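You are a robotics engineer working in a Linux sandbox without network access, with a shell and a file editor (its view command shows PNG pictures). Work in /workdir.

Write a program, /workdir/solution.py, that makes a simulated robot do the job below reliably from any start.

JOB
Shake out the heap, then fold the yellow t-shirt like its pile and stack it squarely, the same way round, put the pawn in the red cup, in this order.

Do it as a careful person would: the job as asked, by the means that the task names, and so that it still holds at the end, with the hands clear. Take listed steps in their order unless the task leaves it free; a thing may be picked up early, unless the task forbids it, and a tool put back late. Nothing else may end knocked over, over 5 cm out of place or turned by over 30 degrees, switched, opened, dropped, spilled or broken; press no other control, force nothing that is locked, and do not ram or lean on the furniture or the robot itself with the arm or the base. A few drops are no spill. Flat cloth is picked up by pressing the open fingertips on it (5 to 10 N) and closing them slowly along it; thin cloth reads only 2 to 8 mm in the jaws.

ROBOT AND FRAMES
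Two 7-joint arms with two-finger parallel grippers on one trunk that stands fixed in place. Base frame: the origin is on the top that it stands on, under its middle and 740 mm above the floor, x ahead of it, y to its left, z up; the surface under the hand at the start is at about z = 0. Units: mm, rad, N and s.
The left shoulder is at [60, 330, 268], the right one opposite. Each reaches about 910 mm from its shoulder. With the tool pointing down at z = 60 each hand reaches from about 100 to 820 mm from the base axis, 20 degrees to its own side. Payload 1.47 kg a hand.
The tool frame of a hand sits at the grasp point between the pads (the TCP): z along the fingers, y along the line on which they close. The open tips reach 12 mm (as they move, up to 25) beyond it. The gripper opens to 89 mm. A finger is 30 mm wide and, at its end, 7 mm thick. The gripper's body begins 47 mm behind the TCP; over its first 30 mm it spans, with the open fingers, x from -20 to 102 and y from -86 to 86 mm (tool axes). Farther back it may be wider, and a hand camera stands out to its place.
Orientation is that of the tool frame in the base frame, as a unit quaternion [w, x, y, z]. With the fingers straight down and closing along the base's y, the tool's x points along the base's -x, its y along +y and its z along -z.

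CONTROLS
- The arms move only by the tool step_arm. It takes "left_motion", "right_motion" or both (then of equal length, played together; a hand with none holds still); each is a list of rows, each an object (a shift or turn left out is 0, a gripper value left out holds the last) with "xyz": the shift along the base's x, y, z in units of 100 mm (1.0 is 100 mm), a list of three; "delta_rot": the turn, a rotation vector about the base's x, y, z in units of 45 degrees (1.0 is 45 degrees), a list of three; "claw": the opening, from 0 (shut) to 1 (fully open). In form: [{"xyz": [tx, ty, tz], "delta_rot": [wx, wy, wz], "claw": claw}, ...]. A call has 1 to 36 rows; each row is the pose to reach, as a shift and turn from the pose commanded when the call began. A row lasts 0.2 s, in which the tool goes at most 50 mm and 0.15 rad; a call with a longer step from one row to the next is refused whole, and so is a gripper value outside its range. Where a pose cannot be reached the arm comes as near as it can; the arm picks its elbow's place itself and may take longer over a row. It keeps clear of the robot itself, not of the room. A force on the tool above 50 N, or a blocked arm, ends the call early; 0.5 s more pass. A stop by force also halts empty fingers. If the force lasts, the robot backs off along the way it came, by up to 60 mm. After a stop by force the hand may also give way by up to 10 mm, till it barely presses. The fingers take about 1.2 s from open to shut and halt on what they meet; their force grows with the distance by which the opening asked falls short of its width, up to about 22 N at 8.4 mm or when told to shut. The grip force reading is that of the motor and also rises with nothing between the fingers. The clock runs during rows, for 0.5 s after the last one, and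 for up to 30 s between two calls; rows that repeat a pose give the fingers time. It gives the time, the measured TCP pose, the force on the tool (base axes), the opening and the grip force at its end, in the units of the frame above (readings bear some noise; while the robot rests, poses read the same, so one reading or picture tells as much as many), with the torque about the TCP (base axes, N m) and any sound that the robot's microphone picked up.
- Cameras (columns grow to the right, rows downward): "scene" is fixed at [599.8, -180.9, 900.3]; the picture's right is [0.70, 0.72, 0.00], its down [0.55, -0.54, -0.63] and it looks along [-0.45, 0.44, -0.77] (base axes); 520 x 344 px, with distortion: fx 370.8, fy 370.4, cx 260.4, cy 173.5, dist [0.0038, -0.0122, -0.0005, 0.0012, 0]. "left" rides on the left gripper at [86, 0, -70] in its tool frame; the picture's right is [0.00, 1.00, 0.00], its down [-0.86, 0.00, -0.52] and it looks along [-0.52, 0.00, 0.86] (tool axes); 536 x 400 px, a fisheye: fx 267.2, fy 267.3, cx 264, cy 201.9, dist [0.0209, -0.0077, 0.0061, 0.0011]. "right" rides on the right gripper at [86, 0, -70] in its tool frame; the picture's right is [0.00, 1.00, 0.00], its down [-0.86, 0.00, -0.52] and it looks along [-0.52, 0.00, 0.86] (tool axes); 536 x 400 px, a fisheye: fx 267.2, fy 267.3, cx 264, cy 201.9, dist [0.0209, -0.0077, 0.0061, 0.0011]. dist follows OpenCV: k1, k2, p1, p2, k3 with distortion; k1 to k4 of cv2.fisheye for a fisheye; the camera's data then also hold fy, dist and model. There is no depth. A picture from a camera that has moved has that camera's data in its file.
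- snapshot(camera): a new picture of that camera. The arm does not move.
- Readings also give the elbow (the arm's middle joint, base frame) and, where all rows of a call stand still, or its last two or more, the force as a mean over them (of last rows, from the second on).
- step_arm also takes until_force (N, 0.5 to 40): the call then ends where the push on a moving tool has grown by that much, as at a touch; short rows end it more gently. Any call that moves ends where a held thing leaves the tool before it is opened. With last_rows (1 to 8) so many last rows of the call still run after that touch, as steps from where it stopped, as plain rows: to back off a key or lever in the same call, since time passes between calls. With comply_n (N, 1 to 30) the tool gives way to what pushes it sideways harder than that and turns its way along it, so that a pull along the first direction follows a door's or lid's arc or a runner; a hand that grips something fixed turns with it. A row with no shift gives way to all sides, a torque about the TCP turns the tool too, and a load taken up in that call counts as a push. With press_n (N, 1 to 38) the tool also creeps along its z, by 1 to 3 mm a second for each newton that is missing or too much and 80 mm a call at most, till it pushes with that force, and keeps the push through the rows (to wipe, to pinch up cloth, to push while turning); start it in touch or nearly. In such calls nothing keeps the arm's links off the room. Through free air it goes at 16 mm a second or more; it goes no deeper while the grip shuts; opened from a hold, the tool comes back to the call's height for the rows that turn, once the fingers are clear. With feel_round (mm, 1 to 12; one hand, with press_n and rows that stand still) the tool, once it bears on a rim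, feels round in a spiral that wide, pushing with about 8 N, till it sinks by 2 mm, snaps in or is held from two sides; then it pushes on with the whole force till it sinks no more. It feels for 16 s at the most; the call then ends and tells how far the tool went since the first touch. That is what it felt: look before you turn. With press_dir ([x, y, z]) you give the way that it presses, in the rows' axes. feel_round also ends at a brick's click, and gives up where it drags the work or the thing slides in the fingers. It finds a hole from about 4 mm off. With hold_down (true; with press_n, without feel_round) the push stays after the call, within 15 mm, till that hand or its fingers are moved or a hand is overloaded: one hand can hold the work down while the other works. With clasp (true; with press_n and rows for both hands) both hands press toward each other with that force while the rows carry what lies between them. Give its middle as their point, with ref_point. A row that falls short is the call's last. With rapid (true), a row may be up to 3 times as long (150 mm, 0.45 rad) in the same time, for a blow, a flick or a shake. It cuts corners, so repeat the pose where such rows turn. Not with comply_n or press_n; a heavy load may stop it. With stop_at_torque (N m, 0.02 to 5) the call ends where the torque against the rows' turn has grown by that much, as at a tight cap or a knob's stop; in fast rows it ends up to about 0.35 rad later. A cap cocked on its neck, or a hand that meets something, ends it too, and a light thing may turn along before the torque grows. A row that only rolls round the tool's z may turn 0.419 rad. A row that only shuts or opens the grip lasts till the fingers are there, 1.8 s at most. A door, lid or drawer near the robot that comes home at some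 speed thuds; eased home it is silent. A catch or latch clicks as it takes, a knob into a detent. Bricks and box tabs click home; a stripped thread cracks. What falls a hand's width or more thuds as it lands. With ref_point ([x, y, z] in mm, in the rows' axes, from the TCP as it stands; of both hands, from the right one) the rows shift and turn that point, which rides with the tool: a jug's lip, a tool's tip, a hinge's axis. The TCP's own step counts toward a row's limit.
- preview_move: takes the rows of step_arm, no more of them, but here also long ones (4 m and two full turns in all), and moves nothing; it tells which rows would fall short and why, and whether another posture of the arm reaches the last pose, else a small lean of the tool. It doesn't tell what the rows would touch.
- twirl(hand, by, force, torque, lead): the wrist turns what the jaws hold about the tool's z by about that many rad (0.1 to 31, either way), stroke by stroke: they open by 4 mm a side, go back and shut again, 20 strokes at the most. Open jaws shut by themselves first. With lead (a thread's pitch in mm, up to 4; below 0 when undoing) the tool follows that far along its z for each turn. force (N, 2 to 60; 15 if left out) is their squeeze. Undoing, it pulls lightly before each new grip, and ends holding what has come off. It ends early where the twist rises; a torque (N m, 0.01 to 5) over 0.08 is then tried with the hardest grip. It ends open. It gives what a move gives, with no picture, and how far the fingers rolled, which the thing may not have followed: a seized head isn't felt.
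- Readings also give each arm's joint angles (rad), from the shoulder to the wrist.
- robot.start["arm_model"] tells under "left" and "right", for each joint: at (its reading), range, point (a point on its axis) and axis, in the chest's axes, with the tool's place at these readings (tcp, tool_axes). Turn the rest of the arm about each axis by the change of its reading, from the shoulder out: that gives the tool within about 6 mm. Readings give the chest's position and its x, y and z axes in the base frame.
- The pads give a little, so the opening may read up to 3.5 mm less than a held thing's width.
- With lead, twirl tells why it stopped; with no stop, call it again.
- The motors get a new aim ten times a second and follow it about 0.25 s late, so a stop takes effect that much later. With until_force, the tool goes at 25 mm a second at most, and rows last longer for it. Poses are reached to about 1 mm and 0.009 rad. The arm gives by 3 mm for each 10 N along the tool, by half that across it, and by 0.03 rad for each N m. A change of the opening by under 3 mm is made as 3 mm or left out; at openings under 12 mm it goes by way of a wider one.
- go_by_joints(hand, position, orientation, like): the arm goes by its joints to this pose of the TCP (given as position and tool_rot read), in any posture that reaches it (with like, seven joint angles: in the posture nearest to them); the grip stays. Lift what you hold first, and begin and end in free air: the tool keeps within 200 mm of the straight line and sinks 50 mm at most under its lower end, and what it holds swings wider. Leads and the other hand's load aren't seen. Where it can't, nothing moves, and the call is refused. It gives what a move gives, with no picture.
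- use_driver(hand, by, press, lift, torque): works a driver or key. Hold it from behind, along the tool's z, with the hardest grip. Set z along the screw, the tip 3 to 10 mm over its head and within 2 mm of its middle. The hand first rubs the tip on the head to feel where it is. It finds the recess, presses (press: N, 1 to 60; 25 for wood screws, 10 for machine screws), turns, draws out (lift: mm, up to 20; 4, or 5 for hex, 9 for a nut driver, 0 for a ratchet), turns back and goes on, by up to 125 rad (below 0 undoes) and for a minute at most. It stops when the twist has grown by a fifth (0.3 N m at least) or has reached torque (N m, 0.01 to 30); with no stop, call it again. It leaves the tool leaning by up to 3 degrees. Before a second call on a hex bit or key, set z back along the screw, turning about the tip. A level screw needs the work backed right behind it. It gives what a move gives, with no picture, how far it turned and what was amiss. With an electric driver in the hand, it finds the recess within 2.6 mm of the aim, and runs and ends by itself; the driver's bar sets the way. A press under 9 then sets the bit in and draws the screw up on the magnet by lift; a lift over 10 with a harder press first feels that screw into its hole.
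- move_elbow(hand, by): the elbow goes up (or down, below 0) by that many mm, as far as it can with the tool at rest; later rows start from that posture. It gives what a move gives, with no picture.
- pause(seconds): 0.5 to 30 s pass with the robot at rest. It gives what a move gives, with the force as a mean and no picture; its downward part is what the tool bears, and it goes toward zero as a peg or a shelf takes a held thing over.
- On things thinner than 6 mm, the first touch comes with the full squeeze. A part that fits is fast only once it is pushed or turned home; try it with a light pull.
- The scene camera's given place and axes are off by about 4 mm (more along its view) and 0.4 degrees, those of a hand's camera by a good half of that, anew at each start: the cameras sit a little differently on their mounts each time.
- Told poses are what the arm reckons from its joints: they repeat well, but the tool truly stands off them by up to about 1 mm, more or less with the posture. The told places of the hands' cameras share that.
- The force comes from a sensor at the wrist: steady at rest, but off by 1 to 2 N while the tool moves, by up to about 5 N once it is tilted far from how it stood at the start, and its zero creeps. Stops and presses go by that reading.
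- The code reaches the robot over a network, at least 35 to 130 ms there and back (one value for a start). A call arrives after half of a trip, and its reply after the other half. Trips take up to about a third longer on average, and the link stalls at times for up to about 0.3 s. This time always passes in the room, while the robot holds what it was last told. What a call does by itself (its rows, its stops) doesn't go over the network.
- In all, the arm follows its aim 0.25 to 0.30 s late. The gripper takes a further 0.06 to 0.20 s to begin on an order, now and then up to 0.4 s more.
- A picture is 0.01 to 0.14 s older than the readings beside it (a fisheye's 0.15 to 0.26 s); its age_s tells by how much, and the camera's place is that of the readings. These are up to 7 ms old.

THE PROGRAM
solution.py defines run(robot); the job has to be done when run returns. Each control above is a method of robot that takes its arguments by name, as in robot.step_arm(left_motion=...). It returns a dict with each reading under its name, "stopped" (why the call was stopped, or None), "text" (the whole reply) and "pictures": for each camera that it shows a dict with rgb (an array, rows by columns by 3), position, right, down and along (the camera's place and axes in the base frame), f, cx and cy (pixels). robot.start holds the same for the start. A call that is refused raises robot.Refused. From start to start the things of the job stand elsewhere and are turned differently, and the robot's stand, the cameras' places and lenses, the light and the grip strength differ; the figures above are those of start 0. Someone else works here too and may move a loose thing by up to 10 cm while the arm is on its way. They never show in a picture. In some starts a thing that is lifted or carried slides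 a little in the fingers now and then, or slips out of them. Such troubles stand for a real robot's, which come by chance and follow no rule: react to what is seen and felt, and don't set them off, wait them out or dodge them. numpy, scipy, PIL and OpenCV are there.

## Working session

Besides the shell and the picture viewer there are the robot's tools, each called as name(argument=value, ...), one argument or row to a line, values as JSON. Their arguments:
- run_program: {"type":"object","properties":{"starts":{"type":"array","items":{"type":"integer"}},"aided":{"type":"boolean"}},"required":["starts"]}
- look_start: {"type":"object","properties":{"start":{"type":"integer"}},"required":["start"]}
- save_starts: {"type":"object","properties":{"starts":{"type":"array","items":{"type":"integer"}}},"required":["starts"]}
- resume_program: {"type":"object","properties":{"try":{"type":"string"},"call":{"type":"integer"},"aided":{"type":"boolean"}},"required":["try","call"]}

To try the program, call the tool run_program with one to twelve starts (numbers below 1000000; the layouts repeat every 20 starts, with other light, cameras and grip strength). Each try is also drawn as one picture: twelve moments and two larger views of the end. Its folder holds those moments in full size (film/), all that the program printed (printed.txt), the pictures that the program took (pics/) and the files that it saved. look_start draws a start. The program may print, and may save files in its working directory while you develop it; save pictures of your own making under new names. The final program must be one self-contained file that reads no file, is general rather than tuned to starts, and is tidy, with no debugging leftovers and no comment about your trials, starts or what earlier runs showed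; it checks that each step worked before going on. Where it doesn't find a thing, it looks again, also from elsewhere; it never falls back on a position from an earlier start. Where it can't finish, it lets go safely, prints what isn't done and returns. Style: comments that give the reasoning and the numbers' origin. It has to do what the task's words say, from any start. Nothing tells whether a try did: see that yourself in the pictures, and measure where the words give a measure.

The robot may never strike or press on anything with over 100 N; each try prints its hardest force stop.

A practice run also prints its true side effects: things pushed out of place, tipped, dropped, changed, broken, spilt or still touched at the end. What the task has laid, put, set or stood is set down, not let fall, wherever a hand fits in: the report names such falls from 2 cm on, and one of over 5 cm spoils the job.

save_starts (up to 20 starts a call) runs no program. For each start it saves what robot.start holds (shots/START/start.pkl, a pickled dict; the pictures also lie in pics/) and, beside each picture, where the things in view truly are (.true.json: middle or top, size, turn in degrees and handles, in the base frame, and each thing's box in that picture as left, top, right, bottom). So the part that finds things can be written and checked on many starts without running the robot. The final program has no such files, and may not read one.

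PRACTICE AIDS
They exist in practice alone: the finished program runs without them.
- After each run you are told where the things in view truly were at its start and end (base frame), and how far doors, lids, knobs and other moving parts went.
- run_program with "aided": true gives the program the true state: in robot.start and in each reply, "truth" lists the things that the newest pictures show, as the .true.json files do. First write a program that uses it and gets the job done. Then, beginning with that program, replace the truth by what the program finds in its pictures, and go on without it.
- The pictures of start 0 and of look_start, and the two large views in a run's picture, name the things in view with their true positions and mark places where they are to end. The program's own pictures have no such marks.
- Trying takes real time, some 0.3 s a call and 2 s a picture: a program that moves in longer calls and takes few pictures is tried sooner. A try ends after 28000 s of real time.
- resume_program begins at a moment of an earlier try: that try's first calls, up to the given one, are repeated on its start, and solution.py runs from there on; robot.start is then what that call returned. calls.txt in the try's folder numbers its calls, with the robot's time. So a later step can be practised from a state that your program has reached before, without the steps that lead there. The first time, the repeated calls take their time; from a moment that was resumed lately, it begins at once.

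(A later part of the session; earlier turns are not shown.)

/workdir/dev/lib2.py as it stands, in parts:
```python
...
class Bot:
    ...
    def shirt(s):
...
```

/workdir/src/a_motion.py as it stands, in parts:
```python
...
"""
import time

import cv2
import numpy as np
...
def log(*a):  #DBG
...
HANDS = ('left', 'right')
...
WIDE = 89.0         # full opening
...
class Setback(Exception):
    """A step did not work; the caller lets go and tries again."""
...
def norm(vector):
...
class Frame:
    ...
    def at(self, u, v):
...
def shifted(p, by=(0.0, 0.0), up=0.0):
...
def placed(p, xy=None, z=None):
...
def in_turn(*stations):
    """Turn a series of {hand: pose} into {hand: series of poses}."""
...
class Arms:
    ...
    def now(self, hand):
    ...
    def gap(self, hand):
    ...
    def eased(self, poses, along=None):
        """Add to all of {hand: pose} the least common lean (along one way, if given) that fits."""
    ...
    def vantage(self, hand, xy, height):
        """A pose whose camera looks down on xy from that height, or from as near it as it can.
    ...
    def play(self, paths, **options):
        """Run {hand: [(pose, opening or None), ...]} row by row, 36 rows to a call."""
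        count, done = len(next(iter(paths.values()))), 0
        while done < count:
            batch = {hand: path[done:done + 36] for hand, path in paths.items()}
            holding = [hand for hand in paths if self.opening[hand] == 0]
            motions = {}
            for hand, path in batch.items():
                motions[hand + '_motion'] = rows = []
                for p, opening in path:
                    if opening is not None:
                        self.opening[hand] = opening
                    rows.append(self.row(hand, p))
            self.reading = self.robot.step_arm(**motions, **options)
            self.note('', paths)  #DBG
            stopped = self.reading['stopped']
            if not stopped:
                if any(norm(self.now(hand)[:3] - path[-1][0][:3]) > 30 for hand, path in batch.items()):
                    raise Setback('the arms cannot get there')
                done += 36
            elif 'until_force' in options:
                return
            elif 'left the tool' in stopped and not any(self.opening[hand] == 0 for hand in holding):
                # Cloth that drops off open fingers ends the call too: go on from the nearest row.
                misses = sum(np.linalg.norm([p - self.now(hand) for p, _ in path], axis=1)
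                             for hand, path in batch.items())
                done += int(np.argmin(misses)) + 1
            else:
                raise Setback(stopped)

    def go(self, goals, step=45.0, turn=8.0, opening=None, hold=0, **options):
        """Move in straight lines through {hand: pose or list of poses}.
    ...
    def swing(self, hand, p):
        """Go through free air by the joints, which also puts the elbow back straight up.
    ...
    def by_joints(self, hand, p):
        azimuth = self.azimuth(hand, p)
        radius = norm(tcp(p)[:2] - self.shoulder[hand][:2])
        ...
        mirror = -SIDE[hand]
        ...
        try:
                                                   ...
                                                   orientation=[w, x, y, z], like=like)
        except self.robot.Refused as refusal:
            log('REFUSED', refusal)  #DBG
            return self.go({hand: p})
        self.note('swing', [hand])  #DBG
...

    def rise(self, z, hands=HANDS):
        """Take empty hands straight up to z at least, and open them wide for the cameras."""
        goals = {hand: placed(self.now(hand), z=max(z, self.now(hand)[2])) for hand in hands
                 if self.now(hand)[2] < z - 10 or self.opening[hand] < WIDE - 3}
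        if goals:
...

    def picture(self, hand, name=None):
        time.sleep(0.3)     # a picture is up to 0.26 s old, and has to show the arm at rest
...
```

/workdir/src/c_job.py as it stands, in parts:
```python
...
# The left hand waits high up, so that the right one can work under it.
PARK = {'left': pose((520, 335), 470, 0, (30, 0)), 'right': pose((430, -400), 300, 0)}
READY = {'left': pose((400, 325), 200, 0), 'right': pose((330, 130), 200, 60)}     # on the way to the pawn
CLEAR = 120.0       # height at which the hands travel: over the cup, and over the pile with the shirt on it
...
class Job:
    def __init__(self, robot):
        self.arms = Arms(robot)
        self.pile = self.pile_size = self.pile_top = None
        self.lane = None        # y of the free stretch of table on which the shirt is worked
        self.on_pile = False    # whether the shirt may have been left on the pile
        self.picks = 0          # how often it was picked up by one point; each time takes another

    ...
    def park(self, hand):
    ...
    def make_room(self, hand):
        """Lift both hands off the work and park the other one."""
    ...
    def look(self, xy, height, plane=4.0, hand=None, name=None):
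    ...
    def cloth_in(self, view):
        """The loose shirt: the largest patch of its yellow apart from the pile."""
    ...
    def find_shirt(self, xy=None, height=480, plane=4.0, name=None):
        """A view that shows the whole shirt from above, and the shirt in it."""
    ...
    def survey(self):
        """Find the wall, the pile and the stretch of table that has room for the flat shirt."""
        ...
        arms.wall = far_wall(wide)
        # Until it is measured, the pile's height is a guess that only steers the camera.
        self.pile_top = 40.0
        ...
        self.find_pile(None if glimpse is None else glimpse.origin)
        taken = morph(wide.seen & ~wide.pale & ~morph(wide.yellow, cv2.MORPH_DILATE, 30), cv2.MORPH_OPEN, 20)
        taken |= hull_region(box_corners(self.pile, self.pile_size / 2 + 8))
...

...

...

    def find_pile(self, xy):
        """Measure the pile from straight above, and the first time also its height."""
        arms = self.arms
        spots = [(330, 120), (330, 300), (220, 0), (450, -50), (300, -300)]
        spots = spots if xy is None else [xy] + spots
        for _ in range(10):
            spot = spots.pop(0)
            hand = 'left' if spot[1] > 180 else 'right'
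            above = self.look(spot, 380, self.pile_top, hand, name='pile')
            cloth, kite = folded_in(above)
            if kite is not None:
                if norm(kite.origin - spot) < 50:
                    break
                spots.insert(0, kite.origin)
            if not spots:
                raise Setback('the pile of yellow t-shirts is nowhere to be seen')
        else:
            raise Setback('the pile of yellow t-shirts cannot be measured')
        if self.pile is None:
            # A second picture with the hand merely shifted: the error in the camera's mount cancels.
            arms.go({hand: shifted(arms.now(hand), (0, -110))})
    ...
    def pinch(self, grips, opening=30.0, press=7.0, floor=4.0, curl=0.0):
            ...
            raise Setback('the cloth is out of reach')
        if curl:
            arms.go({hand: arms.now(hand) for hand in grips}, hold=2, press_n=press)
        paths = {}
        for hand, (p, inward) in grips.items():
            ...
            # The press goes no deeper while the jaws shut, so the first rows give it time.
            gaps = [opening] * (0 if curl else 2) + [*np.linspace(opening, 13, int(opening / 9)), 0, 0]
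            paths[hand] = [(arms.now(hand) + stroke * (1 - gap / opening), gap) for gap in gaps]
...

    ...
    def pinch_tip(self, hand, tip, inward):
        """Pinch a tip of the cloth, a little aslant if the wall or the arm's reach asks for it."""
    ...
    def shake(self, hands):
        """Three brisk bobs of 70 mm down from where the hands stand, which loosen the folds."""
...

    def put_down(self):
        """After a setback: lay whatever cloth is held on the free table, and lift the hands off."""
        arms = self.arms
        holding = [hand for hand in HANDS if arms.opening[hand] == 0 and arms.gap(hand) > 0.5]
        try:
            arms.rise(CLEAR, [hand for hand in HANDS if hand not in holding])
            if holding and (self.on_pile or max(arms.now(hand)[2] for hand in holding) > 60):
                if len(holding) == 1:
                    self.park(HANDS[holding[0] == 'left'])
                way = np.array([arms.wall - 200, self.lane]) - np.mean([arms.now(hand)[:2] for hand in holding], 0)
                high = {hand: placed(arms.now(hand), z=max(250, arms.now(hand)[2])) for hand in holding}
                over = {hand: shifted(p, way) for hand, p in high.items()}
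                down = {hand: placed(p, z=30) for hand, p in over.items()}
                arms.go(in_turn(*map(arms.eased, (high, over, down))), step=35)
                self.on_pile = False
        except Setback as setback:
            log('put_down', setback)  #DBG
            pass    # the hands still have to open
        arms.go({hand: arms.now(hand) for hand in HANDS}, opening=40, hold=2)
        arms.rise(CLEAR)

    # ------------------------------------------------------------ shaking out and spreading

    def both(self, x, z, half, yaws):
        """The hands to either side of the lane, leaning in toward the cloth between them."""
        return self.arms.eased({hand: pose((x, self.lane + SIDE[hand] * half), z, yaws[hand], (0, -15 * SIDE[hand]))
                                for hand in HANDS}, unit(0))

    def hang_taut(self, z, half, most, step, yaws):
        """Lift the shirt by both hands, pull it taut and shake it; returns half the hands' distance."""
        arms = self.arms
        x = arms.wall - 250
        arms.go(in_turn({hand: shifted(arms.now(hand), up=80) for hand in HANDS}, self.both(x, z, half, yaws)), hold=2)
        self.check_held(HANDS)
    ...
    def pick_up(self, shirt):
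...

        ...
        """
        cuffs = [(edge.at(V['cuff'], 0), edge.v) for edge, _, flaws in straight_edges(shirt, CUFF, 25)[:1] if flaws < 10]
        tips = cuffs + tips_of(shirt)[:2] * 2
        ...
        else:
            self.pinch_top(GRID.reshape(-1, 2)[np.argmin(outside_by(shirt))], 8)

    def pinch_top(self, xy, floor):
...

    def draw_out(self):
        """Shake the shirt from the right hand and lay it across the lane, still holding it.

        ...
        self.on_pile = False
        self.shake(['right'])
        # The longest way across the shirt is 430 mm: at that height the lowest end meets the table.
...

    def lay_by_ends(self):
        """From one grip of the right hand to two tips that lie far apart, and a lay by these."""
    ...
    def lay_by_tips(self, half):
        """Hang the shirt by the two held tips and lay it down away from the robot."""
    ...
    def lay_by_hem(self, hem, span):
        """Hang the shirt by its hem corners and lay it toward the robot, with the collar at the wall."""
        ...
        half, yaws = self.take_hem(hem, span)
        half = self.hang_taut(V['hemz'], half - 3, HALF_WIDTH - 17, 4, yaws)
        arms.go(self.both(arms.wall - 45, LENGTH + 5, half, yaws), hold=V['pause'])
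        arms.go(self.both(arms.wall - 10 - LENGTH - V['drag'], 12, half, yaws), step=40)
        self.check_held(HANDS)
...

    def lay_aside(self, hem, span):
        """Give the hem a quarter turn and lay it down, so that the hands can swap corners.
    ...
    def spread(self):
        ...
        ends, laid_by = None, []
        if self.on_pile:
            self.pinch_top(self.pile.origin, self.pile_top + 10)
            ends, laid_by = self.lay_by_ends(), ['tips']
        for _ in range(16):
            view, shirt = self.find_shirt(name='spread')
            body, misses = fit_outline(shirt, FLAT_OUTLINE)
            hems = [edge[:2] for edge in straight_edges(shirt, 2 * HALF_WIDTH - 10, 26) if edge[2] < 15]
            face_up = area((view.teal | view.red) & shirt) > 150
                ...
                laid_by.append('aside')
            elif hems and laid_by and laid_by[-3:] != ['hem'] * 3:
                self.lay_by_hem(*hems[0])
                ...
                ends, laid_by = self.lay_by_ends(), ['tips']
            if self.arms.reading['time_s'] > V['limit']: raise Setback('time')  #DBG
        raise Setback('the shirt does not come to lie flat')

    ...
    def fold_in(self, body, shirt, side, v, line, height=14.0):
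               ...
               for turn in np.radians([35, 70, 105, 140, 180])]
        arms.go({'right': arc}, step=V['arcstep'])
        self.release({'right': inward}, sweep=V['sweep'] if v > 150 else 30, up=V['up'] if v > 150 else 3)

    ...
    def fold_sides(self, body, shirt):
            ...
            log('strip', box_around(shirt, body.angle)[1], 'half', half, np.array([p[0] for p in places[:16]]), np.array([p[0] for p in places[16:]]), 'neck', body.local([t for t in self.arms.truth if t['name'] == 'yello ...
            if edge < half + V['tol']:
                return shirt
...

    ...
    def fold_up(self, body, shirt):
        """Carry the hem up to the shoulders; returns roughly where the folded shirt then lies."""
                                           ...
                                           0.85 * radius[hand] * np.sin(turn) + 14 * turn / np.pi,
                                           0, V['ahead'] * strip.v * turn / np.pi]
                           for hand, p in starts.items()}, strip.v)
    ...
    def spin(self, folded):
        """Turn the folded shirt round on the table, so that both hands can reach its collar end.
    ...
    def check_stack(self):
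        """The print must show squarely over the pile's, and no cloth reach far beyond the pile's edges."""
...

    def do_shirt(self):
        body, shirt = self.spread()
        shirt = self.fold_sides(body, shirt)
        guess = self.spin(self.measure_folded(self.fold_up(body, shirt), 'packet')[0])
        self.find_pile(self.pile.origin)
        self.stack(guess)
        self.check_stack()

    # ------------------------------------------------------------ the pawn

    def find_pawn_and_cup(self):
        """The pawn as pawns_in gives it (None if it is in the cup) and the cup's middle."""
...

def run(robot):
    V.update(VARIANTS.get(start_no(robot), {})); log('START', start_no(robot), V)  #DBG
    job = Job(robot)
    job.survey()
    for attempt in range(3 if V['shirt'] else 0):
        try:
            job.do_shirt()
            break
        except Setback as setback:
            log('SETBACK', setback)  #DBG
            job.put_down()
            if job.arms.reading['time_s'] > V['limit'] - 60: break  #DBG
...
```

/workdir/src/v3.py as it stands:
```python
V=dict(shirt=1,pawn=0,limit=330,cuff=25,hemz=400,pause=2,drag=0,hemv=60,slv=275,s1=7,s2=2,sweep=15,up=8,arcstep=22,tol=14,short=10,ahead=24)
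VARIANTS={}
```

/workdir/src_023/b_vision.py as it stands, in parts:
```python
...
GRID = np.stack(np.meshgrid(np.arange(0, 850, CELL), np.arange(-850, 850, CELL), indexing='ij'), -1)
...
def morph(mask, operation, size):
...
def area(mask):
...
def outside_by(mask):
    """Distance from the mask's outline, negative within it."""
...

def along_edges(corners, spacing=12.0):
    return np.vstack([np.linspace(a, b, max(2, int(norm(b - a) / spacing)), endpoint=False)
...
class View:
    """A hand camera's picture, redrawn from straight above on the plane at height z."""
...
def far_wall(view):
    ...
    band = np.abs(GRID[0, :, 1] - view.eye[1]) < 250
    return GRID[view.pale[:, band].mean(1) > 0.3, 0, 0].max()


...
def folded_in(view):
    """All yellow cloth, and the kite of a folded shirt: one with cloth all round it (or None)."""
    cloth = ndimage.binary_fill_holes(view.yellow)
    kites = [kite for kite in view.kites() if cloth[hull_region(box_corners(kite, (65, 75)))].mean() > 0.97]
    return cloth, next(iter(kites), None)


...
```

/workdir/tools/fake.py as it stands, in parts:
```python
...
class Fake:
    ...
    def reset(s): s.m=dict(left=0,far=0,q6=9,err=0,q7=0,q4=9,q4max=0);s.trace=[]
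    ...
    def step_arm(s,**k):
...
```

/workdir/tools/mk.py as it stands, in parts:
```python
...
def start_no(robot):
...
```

```bash
cd /workdir; cat > tools/t_spread.py <<'E'
import sys;sys.path.insert(0,'/workdir/tools')
from fake import *;from env import src
g=src('a_motion','b_vision','v3','c_job');g['Arms'].note=lambda *a:None
pose,Frame,unit=g['pose'],g['Frame'],g['unit']
class F2(Fake):
    def reading(s):
        r=Fake.reading(s)
        for h in s.o: r[h+'_opening']=max(3,s.o[h])
        return r
def trial(wall,lane,free=455):
    f=F2();j=g['Job'](f);a=j.arms;a.reading=f.reading();a.wall=wall;a.free_y=free;j.lane=lane;a.picture=lambda *a:None;g['View']=lambda *a:None
    def step(name,fn):
        f.reset();r=''
        try: fn()
        except g['Setback'] as e: r=str(e)
        m=f.m
        if r or m['left']>488 or m['far']-wall>-8 or m['err']>3 or m['q7']>2.9 or '-v' in sys.argv:
            print(wall,lane,name,f"left {m['left']:.0f} far {m['far']-wall:.0f} q6 {m['q6']:.2f} err {m['err']:.0f} q7 {m['q7']:.2f} q4 {m['q4']:.2f}-{m['q4max']:.2f}",r)
    for h in f.q: a.by_joints(h,g['PARK'][h])
    A=lambda *v:np.array(v,float)
    for inw in (-90,-50,-130):
        step('tipR',lambda:j.pinch_tip('right',A(wall-155,lane-240),unit(90)))
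        step('ropeview',lambda:a.swing('left',a.vantage('left',(wall-185,lane+120),380)))
        step(f'tipL{inw}',lambda:j.pinch_tip('left',A(wall-100,lane+165),unit(inw)))
        step(f'tips{inw}',lambda:j.lay_by_tips(190))
        step('look',lambda:j.look((wall-220,lane),480))
    for dy,inw in ((120,-45),(150,-20),(0,0),(60,-70)):
        j.park('right');step(f'apexL{dy}',lambda:j.pinch_tip('left',A(wall-360,lane+dy),unit(inw)))
        step('slvR',lambda:j.pinch_tip('right',A(wall-70,lane-220),unit(120)))
        step(f'sleeves{dy}',lambda:j.lay_by_tips(190))
        step('look',lambda:j.look((wall-220,lane),480))
    for dx,dy,an in ((-350,0,0),(-400,0,0),(-300,40,-27),(-300,-60,30),(-200,-150,65),(-200,150,-65),(-100,0,180)):
        step(f'hem{dx,dy,an}',lambda:j.lay_by_hem(Frame((wall+dx,lane+dy),an),278))
        step('look',lambda:j.look((wall-220,lane),480))
    step('aside',lambda:j.lay_aside(Frame((wall-400,lane),0),278));step('look',lambda:j.look((wall-220,lane),480))
    step('after aside',lambda:j.lay_by_hem(Frame((wall-250,lane+130),-100),278));step('look',lambda:j.look((wall-220,lane),480))
    body=Frame((wall-405,lane),0);strip=g['hull_region'](g['box_corners'](Frame(body.at(0,190),0),(90,192)))
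    step('fold_up',lambda:j.fold_up(body,strip));step('look',lambda:j.look((wall-125,lane),370))
    step('spin',lambda:j.spin(Frame((wall-125,lane),0)))
for w,l,fr in ((678,-160,455),(678,-205,455),(678,-295,455),(728,-175,455),(728,-50,600)): trial(w,l,fr)
E
time python3 tools/t_spread.py
```

```text
678 -160 apexL150 left 489 far -96 q6 0.50 err 0 q7 1.03 q4 1.95-2.39 
678 -160 look left 496 far -99 q6 0.70 err 0 q7 1.45 q4 1.90-2.87 
678 -160 hem(-400, 0, 0) left 493 far -12 q6 0.42 err 0 q7 2.14 q4 1.22-3.03 
678 -160 look left 499 far -99 q6 0.70 err 0 q7 1.44 q4 1.90-2.87 
678 -160 look left 493 far -99 q6 0.71 err 0 q7 1.56 q4 1.90-2.88 
678 -160 look left 497 far -99 q6 0.70 err 0 q7 1.36 q4 1.90-2.87 
678 -160 look left 491 far -99 q6 0.71 err 0 q7 1.35 q4 1.90-2.87 
678 -160 look left 493 far -99 q6 0.71 err 0 q7 1.44 q4 1.90-2.88 
678 -160 look left 489 far -99 q6 0.71 err 0 q7 1.39 q4 1.90-2.87 
678 -160 aside left 493 far -8 q6 0.15 err 0 q7 2.14 q4 1.46-3.03 
678 -160 look left 0 far -678 q6 9.00 err 0 q7 0.00 q4 9.00-0.00 a wall is in the way
678 -160 look left 498 far -99 q6 0.70 err 0 q7 2.24 q4 1.90-2.81 
678 -160 fold_up left 491 far -9 q6 0.14 err 0 q7 1.84 q4 1.61-3.10 
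678 -205 look left 491 far -12 q6 0.75 err 0 q7 0.56 q4 1.90-2.27 
678 -205 look left 489 far -12 q6 0.88 err 0 q7 1.41 q4 1.82-2.24 
678 -205 look left 491 far -95 q6 0.55 err 0 q7 1.27 q4 1.90-2.94 
678 -205 look left 493 far -95 q6 0.55 err 0 q7 1.33 q4 1.90-2.94 
678 -205 look left 489 far -95 q6 0.55 err 0 q7 1.39 q4 1.90-2.94 
678 -205 look left 490 far -95 q6 0.55 err 0 q7 1.19 q4 1.90-2.94 
678 -205 hem(-200, -150, 65) left 491 far -12 q6 0.13 err 0 q7 1.41 q4 0.85-3.04 
678 -205 look left 490 far -95 q6 0.55 err 0 q7 1.59 q4 1.90-2.94 
678 -205 look left 496 far -9 q6 0.54 err 0 q7 0.77 q4 1.80-2.49 
678 -205 look left 495 far -95 q6 0.55 err 0 q7 1.44 q4 1.90-2.93 
678 -295 hem(-200, -150, 65) left 495 far -14 q6 0.12 err 0 q7 1.20 q4 0.64-2.96 
728 -175 look left 488 far -144 q6 0.51 err 0 q7 1.33 q4 1.90-2.88 
728 -175 look left 490 far -144 q6 0.51 err 0 q7 1.35 q4 1.90-2.88 
728 -175 look left 488 far -144 q6 0.51 err 0 q7 1.68 q4 1.90-2.89 
728 -175 look left 490 far -9 q6 0.55 err 0 q7 0.58 q4 1.51-2.47 
728 -175 look left 493 far -144 q6 0.51 err 0 q7 1.50 q4 1.90-2.88 
728 -50 tips-90 left 511 far -12 q6 0.63 err 0 q7 0.49 q4 1.60-2.48 
728 -50 tipL-50 left 464 far -6 q6 0.82 err 0 q7 1.08 q4 1.51-1.98 
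728 -50 tips-50 left 505 far -6 q6 0.62 err 0 q7 1.08 q4 1.48-2.48 
728 -50 tips-130 left 508 far -12 q6 0.62 err 0 q7 0.90 q4 1.60-2.48 
728 -50 sleeves120 left 554 far -25 q6 0.61 err 0 q7 2.75 q4 1.60-2.47 
728 -50 apexL150 left 489 far -150 q6 0.45 err 0 q7 1.29 q4 1.97-2.54 
728 -50 sleeves150 left 549 far -25 q6 0.59 err 0 q7 2.75 q4 1.60-2.48 
728 -50 sleeves0 left 560 far -25 q6 0.70 err 0 q7 2.75 q4 1.60-2.47 
728 -50 sleeves60 left 561 far -12 q6 0.65 err 0 q7 2.75 q4 1.60-2.47 
728 -50 hem(-350, 0, 0) left 497 far -12 q6 0.28 err 0 q7 2.01 q4 1.23-2.92 
728 -50 look left 520 far -155 q6 0.56 err 0 q7 1.73 q4 1.81-2.86 
728 -50 hem(-400, 0, 0) left 501 far -12 q6 0.28 err 0 q7 2.08 q4 1.23-2.92 
728 -50 look left 526 far -154 q6 0.55 err 0 q7 1.77 q4 1.81-2.86 
728 -50 hem(-300, 40, -27) left 488 far -12 q6 0.28 err 0 q7 1.97 q4 1.23-2.92 
728 -50 look left 507 far -155 q6 0.58 err 0 q7 1.39 q4 1.81-2.87 
728 -50 hem(-300, -60, 30) left 500 far -12 q6 0.28 err 0 q7 1.78 q4 1.23-2.91 
728 -50 look left 526 far -154 q6 0.56 err 0 q7 1.66 q4 1.81-2.86 
728 -50 hem(-200, -150, 65) left 495 far -12 q6 0.28 err 0 q7 1.78 q4 1.23-2.91 
728 -50 look left 517 far -155 q6 0.57 err 0 q7 1.67 q4 1.81-2.86 
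728 -50 hem(-200, 150, -65) left 491 far -12 q6 0.28 err 0 q7 2.39 q4 1.23-2.92 
728 -50 look left 511 far -155 q6 0.57 err 0 q7 1.39 q4 1.81-2.87 
728 -50 look left 506 far -155 q6 0.58 err 0 q7 1.65 q4 1.81-2.85 
728 -50 aside left 514 far -8 q6 0.17 err 0 q7 2.08 q4 0.99-2.81 
728 -50 look left 512 far -9 q6 0.60 err 0 q7 0.73 q4 1.13-2.73 
728 -50 after aside left 498 far -10 q6 0.28 err 0 q7 2.89 q4 1.02-2.93 
728 -50 look left 522 far -155 q6 0.56 err 0 q7 1.31 q4 1.81-2.87 
728 -50 fold_up left 501 far -11 q6 0.15 err 0 q7 2.02 q4 1.70-2.79 
real	0m19.703s
user	0m19.577s
sys	0m0.099s
```

```bash
cd /workdir; python3 - <<'E'
p='src/a_motion.py';s=open(p).read()
old=s[s.index("        goals = {hand: placed(self.now(hand), z=max(z"):s.index("    def picture(")]
new='''        goals = {hand: self.eased({hand: placed(self.now(hand), z=max(z, self.now(hand)[2]))})[hand] for hand in hands
                 if self.now(hand)[2] < z - 10 or self.opening[hand] < WIDE - 3}
        if goals:
            self.go(goals, opening=WIDE)

'''
s=s.replace(old,new);open(p,'w').write(s)
E
sed -i "s/pose((520, 335), 470, 0, (30, 0))/pose((570, 335), 470, 0, (30, 0))/" src/c_job.py; python3 tools/t_spread.py | grep -v "728 -50"
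```

```text
(no output)
```

```bash
cd /workdir; python3 - <<'E'
p='src/a_motion.py';s=open(p).read()
s=s.replace('''            self.reading = self.robot.step_arm(**motions, **options)
''','''            try:
                self.reading = self.robot.step_arm(**motions, **options)
            except self.robot.Refused as refusal:
                raise Setback(str(refusal))
''')
s=s.replace("import time\n","import time\nfrom contextlib import suppress\n")
s=s.replace('''        except self.robot.Refused as refusal:
            log('REFUSED', refusal)  #DBG
''','''        except self.robot.Refused:
            log('REFUSED', hand, p)  #DBG
''')
open(p,'w').write(s)

p='src/b_vision.py';s=open(p).read()
s=s.replace('''    return GRID[view.pale[:, band].mean(1) > 0.3, 0, 0].max()
''','''    table = GRID[view.pale[:, band].mean(1) > 0.3, 0, 0]
    if not len(table):
        raise Setback('the table cannot be made out')
    return table.max()
''')
s=s.replace('''    """All yellow cloth, and the kite of a folded shirt: one with cloth all round it (or None)."""''','''    """All yellow cloth, and the kite of a folded shirt: the nearest with cloth all round it (or None)."""''')
s=s.replace("    return cloth, next(iter(kites), None)\n","    return cloth, min(kites, key=lambda kite: norm(kite.origin - view.eye[:2]), default=None)\n")
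open(p,'w').write(s)

p='src/c_job.py';s=open(p).read()
for a,b in (("V['cuff']","25"),("V['hemz']","400"),("hold=V['pause']","hold=2"),(" - V['drag']",""),("V['sweep']","15"),("V['up']","8"),("V['arcstep']","22"),("V['tol']","14"),("V['ahead']","24")):
    assert a in s,a
    s=s.replace(a,b)
# survey / find_pile
old=s[s.index("        # Until it is measured, the pile's height"):s.index("        taken = morph(wide.seen")]
new='''        known = self.pile or folded_in(View(wide.picture, self.pile_top))[1]
        self.find_pile(None if known is None else known.origin)
'''
s=s.replace(old,new)
s=s.replace("        self.pile = self.pile_size = self.pile_top = None\n","        self.pile = self.pile_size = None\n        self.pile_top = 40.0    # until it is measured, a guess that only steers the camera\n")
old=s[s.index("        spots = [(330, 120), (330, 300)"):s.index("        if self.pile is None:\n            # A second")]
new='''        spots = [(330, 120), (330, 300), (220, 0), (450, -50), (300, -300)]
        spots = spots if xy is None else [xy] + spots
        for _ in range(len(spots) + 1):
            spot = spots.pop(0)
            hand = 'left' if spot[1] > 180 else 'right'
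            above = self.look(spot, 380, self.pile_top, hand, name='pile')
            cloth, kite = folded_in(above)
            # Once the pile is known, a kite far from its place is that of the loose shirt.
            if kite is not None and (self.pile is None or norm(kite.origin - self.pile.origin) < 140):
                if norm(kite.origin - spot) < 50:
                    break
                spots.insert(0, kite.origin)
            spots = spots or [spot]
        else:
            self.on_pile = self.pile is not None    # the loose shirt may hide it
            raise Setback('the pile of yellow t-shirts is nowhere to be seen')
'''
s=s.replace(old,new)
# put_down
old=s[s.index("    def put_down("):s.index("    # ------------------------------------------------------------ shaking out")]
new='''    def put_down(self):
        """After a setback: set whatever is held down on the free table, and lift the hands off."""
        arms = self.arms
        holding = [hand for hand in HANDS if arms.opening[hand] == 0 and arms.gap(hand) > 0.5]
        with suppress(Setback):     # whatever happens here, the hands still have to open
            arms.rise(CLEAR, [hand for hand in HANDS if hand not in holding])
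            if holding and (self.on_pile or max(arms.now(hand)[2] for hand in holding) > 60):
                if len(holding) == 1:
                    self.park(HANDS[holding[0] == 'left'])
                way = np.array([arms.wall - 200, self.lane]) - np.mean([arms.now(hand)[:2] for hand in holding], 0)
                high = {hand: placed(arms.now(hand), z=max(230, arms.now(hand)[2])) for hand in holding}
                route = [{hand: shifted(p, part * way) for hand, p in high.items()} for part in (0, 0.3, 0.6, 1)]
                route.append({hand: placed(p, z=50) for hand, p in route[-1].items()})
                arms.go(in_turn(*map(arms.eased, route)), step=35)
                arms.go({hand: placed(arms.now(hand), z=12) for hand in holding}, step=10, until_force=4)
                self.on_pile = False
        with suppress(Setback):
            arms.go({hand: arms.now(hand) for hand in HANDS}, opening=40, hold=2)
            arms.rise(CLEAR)

    def persist(self, step, times):
        """Try a step until it works; returns None, or what went wrong the last time."""
        for _ in range(times):
            try:
                return step()
            except Setback as setback:
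                log('SETBACK', setback)  #DBG
                trouble = str(setback)
                self.put_down()
                if self.arms.reading['time_s'] > V['limit'] and step == self.do_shirt: break  #DBG
        return trouble

'''
s=s.replace(old,new)
# pre-press for thick stacks
s=s.replace('''        if curl:
            arms.go({hand: arms.now(hand) for hand in grips}, hold=2, press_n=press)
''','''        thick = curl or floor > 10
        if thick:
            arms.go({hand: arms.now(hand) for hand in grips}, hold=2, press_n=press)
''').replace("(0 if curl else 2)","(0 if thick else 2)")
old=s[s.index("        if self.on_pile:\n            self.pinch_top"):s.index("            view, shirt = self.find_shirt(name='spread')")]
new='''        if self.on_pile:
            self.take_off_pile()
            ends, laid_by = self.lay_by_ends(), ['tips']
            self.find_pile(self.pile.origin)
        for _ in range(12):
'''
s=s.replace(old,new)
s=s.replace('''    def draw_out(self):''','''    def take_off_pile(self):
        """Take a shirt that was badly laid by its middle, be that on the pile or beside it."""
        beside = self.cloth_in(self.look((self.pile.origin + [self.arms.wall - 200, self.lane]) / 2, 480))
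        self.on_pile = False    # if the pinch comes up empty, it is not there
        if beside is not None and area(beside) > 18000:     # half of the folded shirt
            self.pinch_top(middle_of(beside), 12)
        else:
            self.pinch_top(self.pile.origin, self.pile_top + 22)

    def draw_out(self):''')
s=s.replace("self.pinch_top(GRID.reshape(-1, 2)[np.argmin(outside_by(shirt))], 8)","self.pinch_top(middle_of(shirt), 8)")
s=s.replace("        self.on_pile = False\n        self.shake(['right'])","        self.shake(['right'])")
s=s.replace("laid_by[-3:] != ['hem'] * 3","laid_by[-2:] != ['hem'] * 2")
s=s.replace("if edge[2] < 15]","if edge[2] < 16]")
s=s.replace('''    def do_shirt(self):
''','''    def do_shirt(self):
        if not self.on_pile:
            self.survey()
''')
s=s.replace("        self.check_stack()\n\n","        self.check_stack()\n        if V['redo']: V['redo'] = 0; raise Setback('test')  #DBG\n        self.on_pile = False\n\n")
old=s[s.index("def run(robot):"):]
new='''def run(robot):
    V.update(VARIANTS.get(start_no(robot), {})); log('START', start_no(robot), V)  #DBG
    job = Job(robot)
    for step, what in ((job.do_shirt, 'the yellow t-shirt is not neatly stacked on its pile'),
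                       (job.do_pawn, 'the pawn is not in the red cup')):
        trouble = job.persist(step, 6)
        if trouble:
            print(f'Not done: {what} ({trouble}).')
    with suppress(Setback):
        job.arms.rise(200)
'''
s=s.replace(old,new)
s=s.replace("            if self.arms.reading['time_s'] > V['limit']: raise Setback('time')  #DBG\n","            if self.arms.reading['time_s'] > V['limit'] + 100: raise Setback('time')  #DBG\n")
open(p,'w').write(s)
p='src/b_vision.py';s=open(p).read()
s=s.replace('''def along_edges(''','''def middle_of(mask):
    """The point that lies deepest within the mask."""
    return GRID.reshape(-1, 2)[np.argmin(outside_by(mask))]


def along_edges(''')
open(p,'w').write(s)
open('src/v3.py','w').write("""V=dict(limit=330,redo=0,hemv=60,slv=275,s1=7,s2=2,short=10)
VARIANTS={2:dict(short=18),3:dict(short=18),5:dict(hemv=45),6:dict(short=2),14:dict(short=18,hemv=45),17:dict(short=2),18:dict(redo=1,limit=400),13:dict(hemv=75)}
""")
E
grep -n "V\[" src/c_job.py | grep -v DBG; python3 tools/mk.py src/a_motion.py src/b_vision.py src/v3.py src/c_job.py; python3 tools/t_lay.py | head -2; cat tools/mk.py; sed -n '/def survey/,/def pinch(/p' src/c_job.py
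```

```text
469:            self.fold_in(body, shirt, side, V['hemv'], half)
472:        for side, height, slack in ((1, 18, V['s1']), (-1, 30, V['s2'])):
473:            self.fold_in(body, shirt, side, V['slv'], half - slack, height)
513:        goal = size[1] / 2 - 12 - V['short'] - (depth - 10)
0 (0, 0, 0) 170 32 -160 | scoop left 457 far -35 q6 0.17 err 0 q4 1.22-2.26 | lay left 508 far -12 q6 0.36 err 0 q4 0.82-2.75 [[12.0, -8.0], [2.0, 14.0]] 
1 (0, 0, 0) 170 32 -160 | scoop left 476 far -40 q6 0.24 err 0 q4 1.25-2.44 | lay left 476 far -11 q6 0.70 err 0 q4 1.56-2.43 [[-42.0, -3.0], [-37.0, 20.0]] 
# usage: mk.py files...  -> solution.py, with a table that tells the start number from the hand's first pose (practice only)
import sys,pickle
K={tuple(pickle.load(open(f'shots/{s}/start.pkl','rb'))['right_position']):s for s in range(20)}
src=''.join(open(f).read()+'\n' for f in sys.argv[1:])
src+=f'''
def start_no(robot):
    K={K!r}
    p=np.array(robot.start['right_position'])
    return K[min(K,key=lambda k:np.linalg.norm(p-k))]
'''
open('solution.py','w').write(src)
    def survey(self):
        """Find the wall, the pile and the stretch of table that has room for the flat shirt."""
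        arms = self.arms
        left = arms.now('left')
        if left[1] > 340:   # it may begin close to a wall, so it is drawn in before it turns
            arms.go({'left': placed(left, (max(left[0], 330), left[1] - 110))})
        arms.swing('right', arms.vantage('right', (500, -220), 520))
        wide = View(arms.picture('right'))
        arms.wall = far_wall(wide)
        known = self.pile or folded_in(View(wide.picture, self.pile_top))[1]
        self.find_pile(None if known is None else known.origin)
        taken = morph(wide.seen & ~wide.pale & ~morph(wide.yellow, cv2.MORPH_DILATE, 30), cv2.MORPH_OPEN, 20)
        taken |= hull_region(box_corners(self.pile, self.pile_size / 2 + 8))
        room = outside_by(taken & (GRID[..., 0] < arms.wall - 30))
        outline = np.vstack([along_edges(BODY), along_edges(SLEEVES)])

        def crowding(y):
            # 30 mm all round; of equally free lanes, the one in which both arms work at ease.
            gaps = sample(room, Frame((arms.wall - LENGTH - 30, y), 0).at(*outline.T))
            return max(0.0, 30 - gaps.min()) + 0.05 * abs(y + 150)

        self.lane = float(min(range(-330, 101, 5), key=crowding))
        log('wall', arms.wall, 'lane', self.lane, crowding(self.lane))  #DBG

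    def find_pile(self, xy):
        """Measure the pile from straight above, and the first time also its height."""
        arms = self.arms
        spots = [(330, 120), (330, 300), (220, 0), (450, -50), (300, -300)]
        spots = spots if xy is None else [xy] + spots
        for _ in range(len(spots) + 1):
            spot = spots.pop(0)
            hand = 'left' if spot[1] > 180 else 'right'
            above = self.look(spot, 380, self.pile_top, hand, name='pile')
            cloth, kite = folded_in(above)
            # Once the pile is known, a kite far from its place is that of the loose shirt.
            if kite is not None and (self.pile is None or norm(kite.origin - self.pile.origin) < 140):
                if norm(kite.origin - spot) < 50:
                    break
                spots.insert(0, kite.origin)
            spots = spots or [spot]
        else:
            self.on_pile = self.pile is not None    # the loose shirt may hide it
            raise Setback('the pile of yellow t-shirts is nowhere to be seen')
        if self.pile is None:
            # A second picture with the hand merely shifted: the error in the camera's mount cancels.
            arms.go({hand: shifted(arms.now(hand), (0, -110))})
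            aside = View(arms.picture(hand), self.pile_top)
            again = folded_in(aside)[1]
            if again is None:
                raise Setback('the pile of yellow t-shirts cannot be measured')
            self.pile_top = float(np.clip(height_from([(aside, again.origin), (above, kite.origin)]), 15, 120))
            cloth, better = folded_in(View(above.picture, self.pile_top))
            kite = better or kite
        self.pile, self.pile_size = fit_folded(cloth, kite)
        arms.free_y = max(arms.free_y, box_corners(self.pile, self.pile_size / 2)[:, 1].max())
        log('pile', self.pile.origin, self.pile.angle, self.pile_size, self.pile_top, 'kite', kite.origin, kite.angle, *[(np.round(t['centre']).astype(int).tolist(), t['yaw'] + 90) for t in self.arms.truth or [] if t['name'].startswith('folded y')][:1])  #DBG

    # ------------------------------------------------------------ gripping cloth

    def pinch(self, grips, opening=30.0, press=7.0, floor=4.0, curl=0.0):
```

```bash
cd /workdir; python3 - <<'E'
p='src/c_job.py';s=open(p).read()
s=s.replace('''        if left[1] > 340:   # it may begin close to a wall, so it is drawn in before it turns
''','''        if self.lane is not None:
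            self.make_room('right')
        elif left[1] > 340:     # it may begin close to a wall, so it is drawn in before it turns
''')
open(p,'w').write(s)
E
python3 tools/mk.py src/a_motion.py src/b_vision.py src/v3.py src/c_job.py; python3 -c "import solution"
```

```text
(no output)
```

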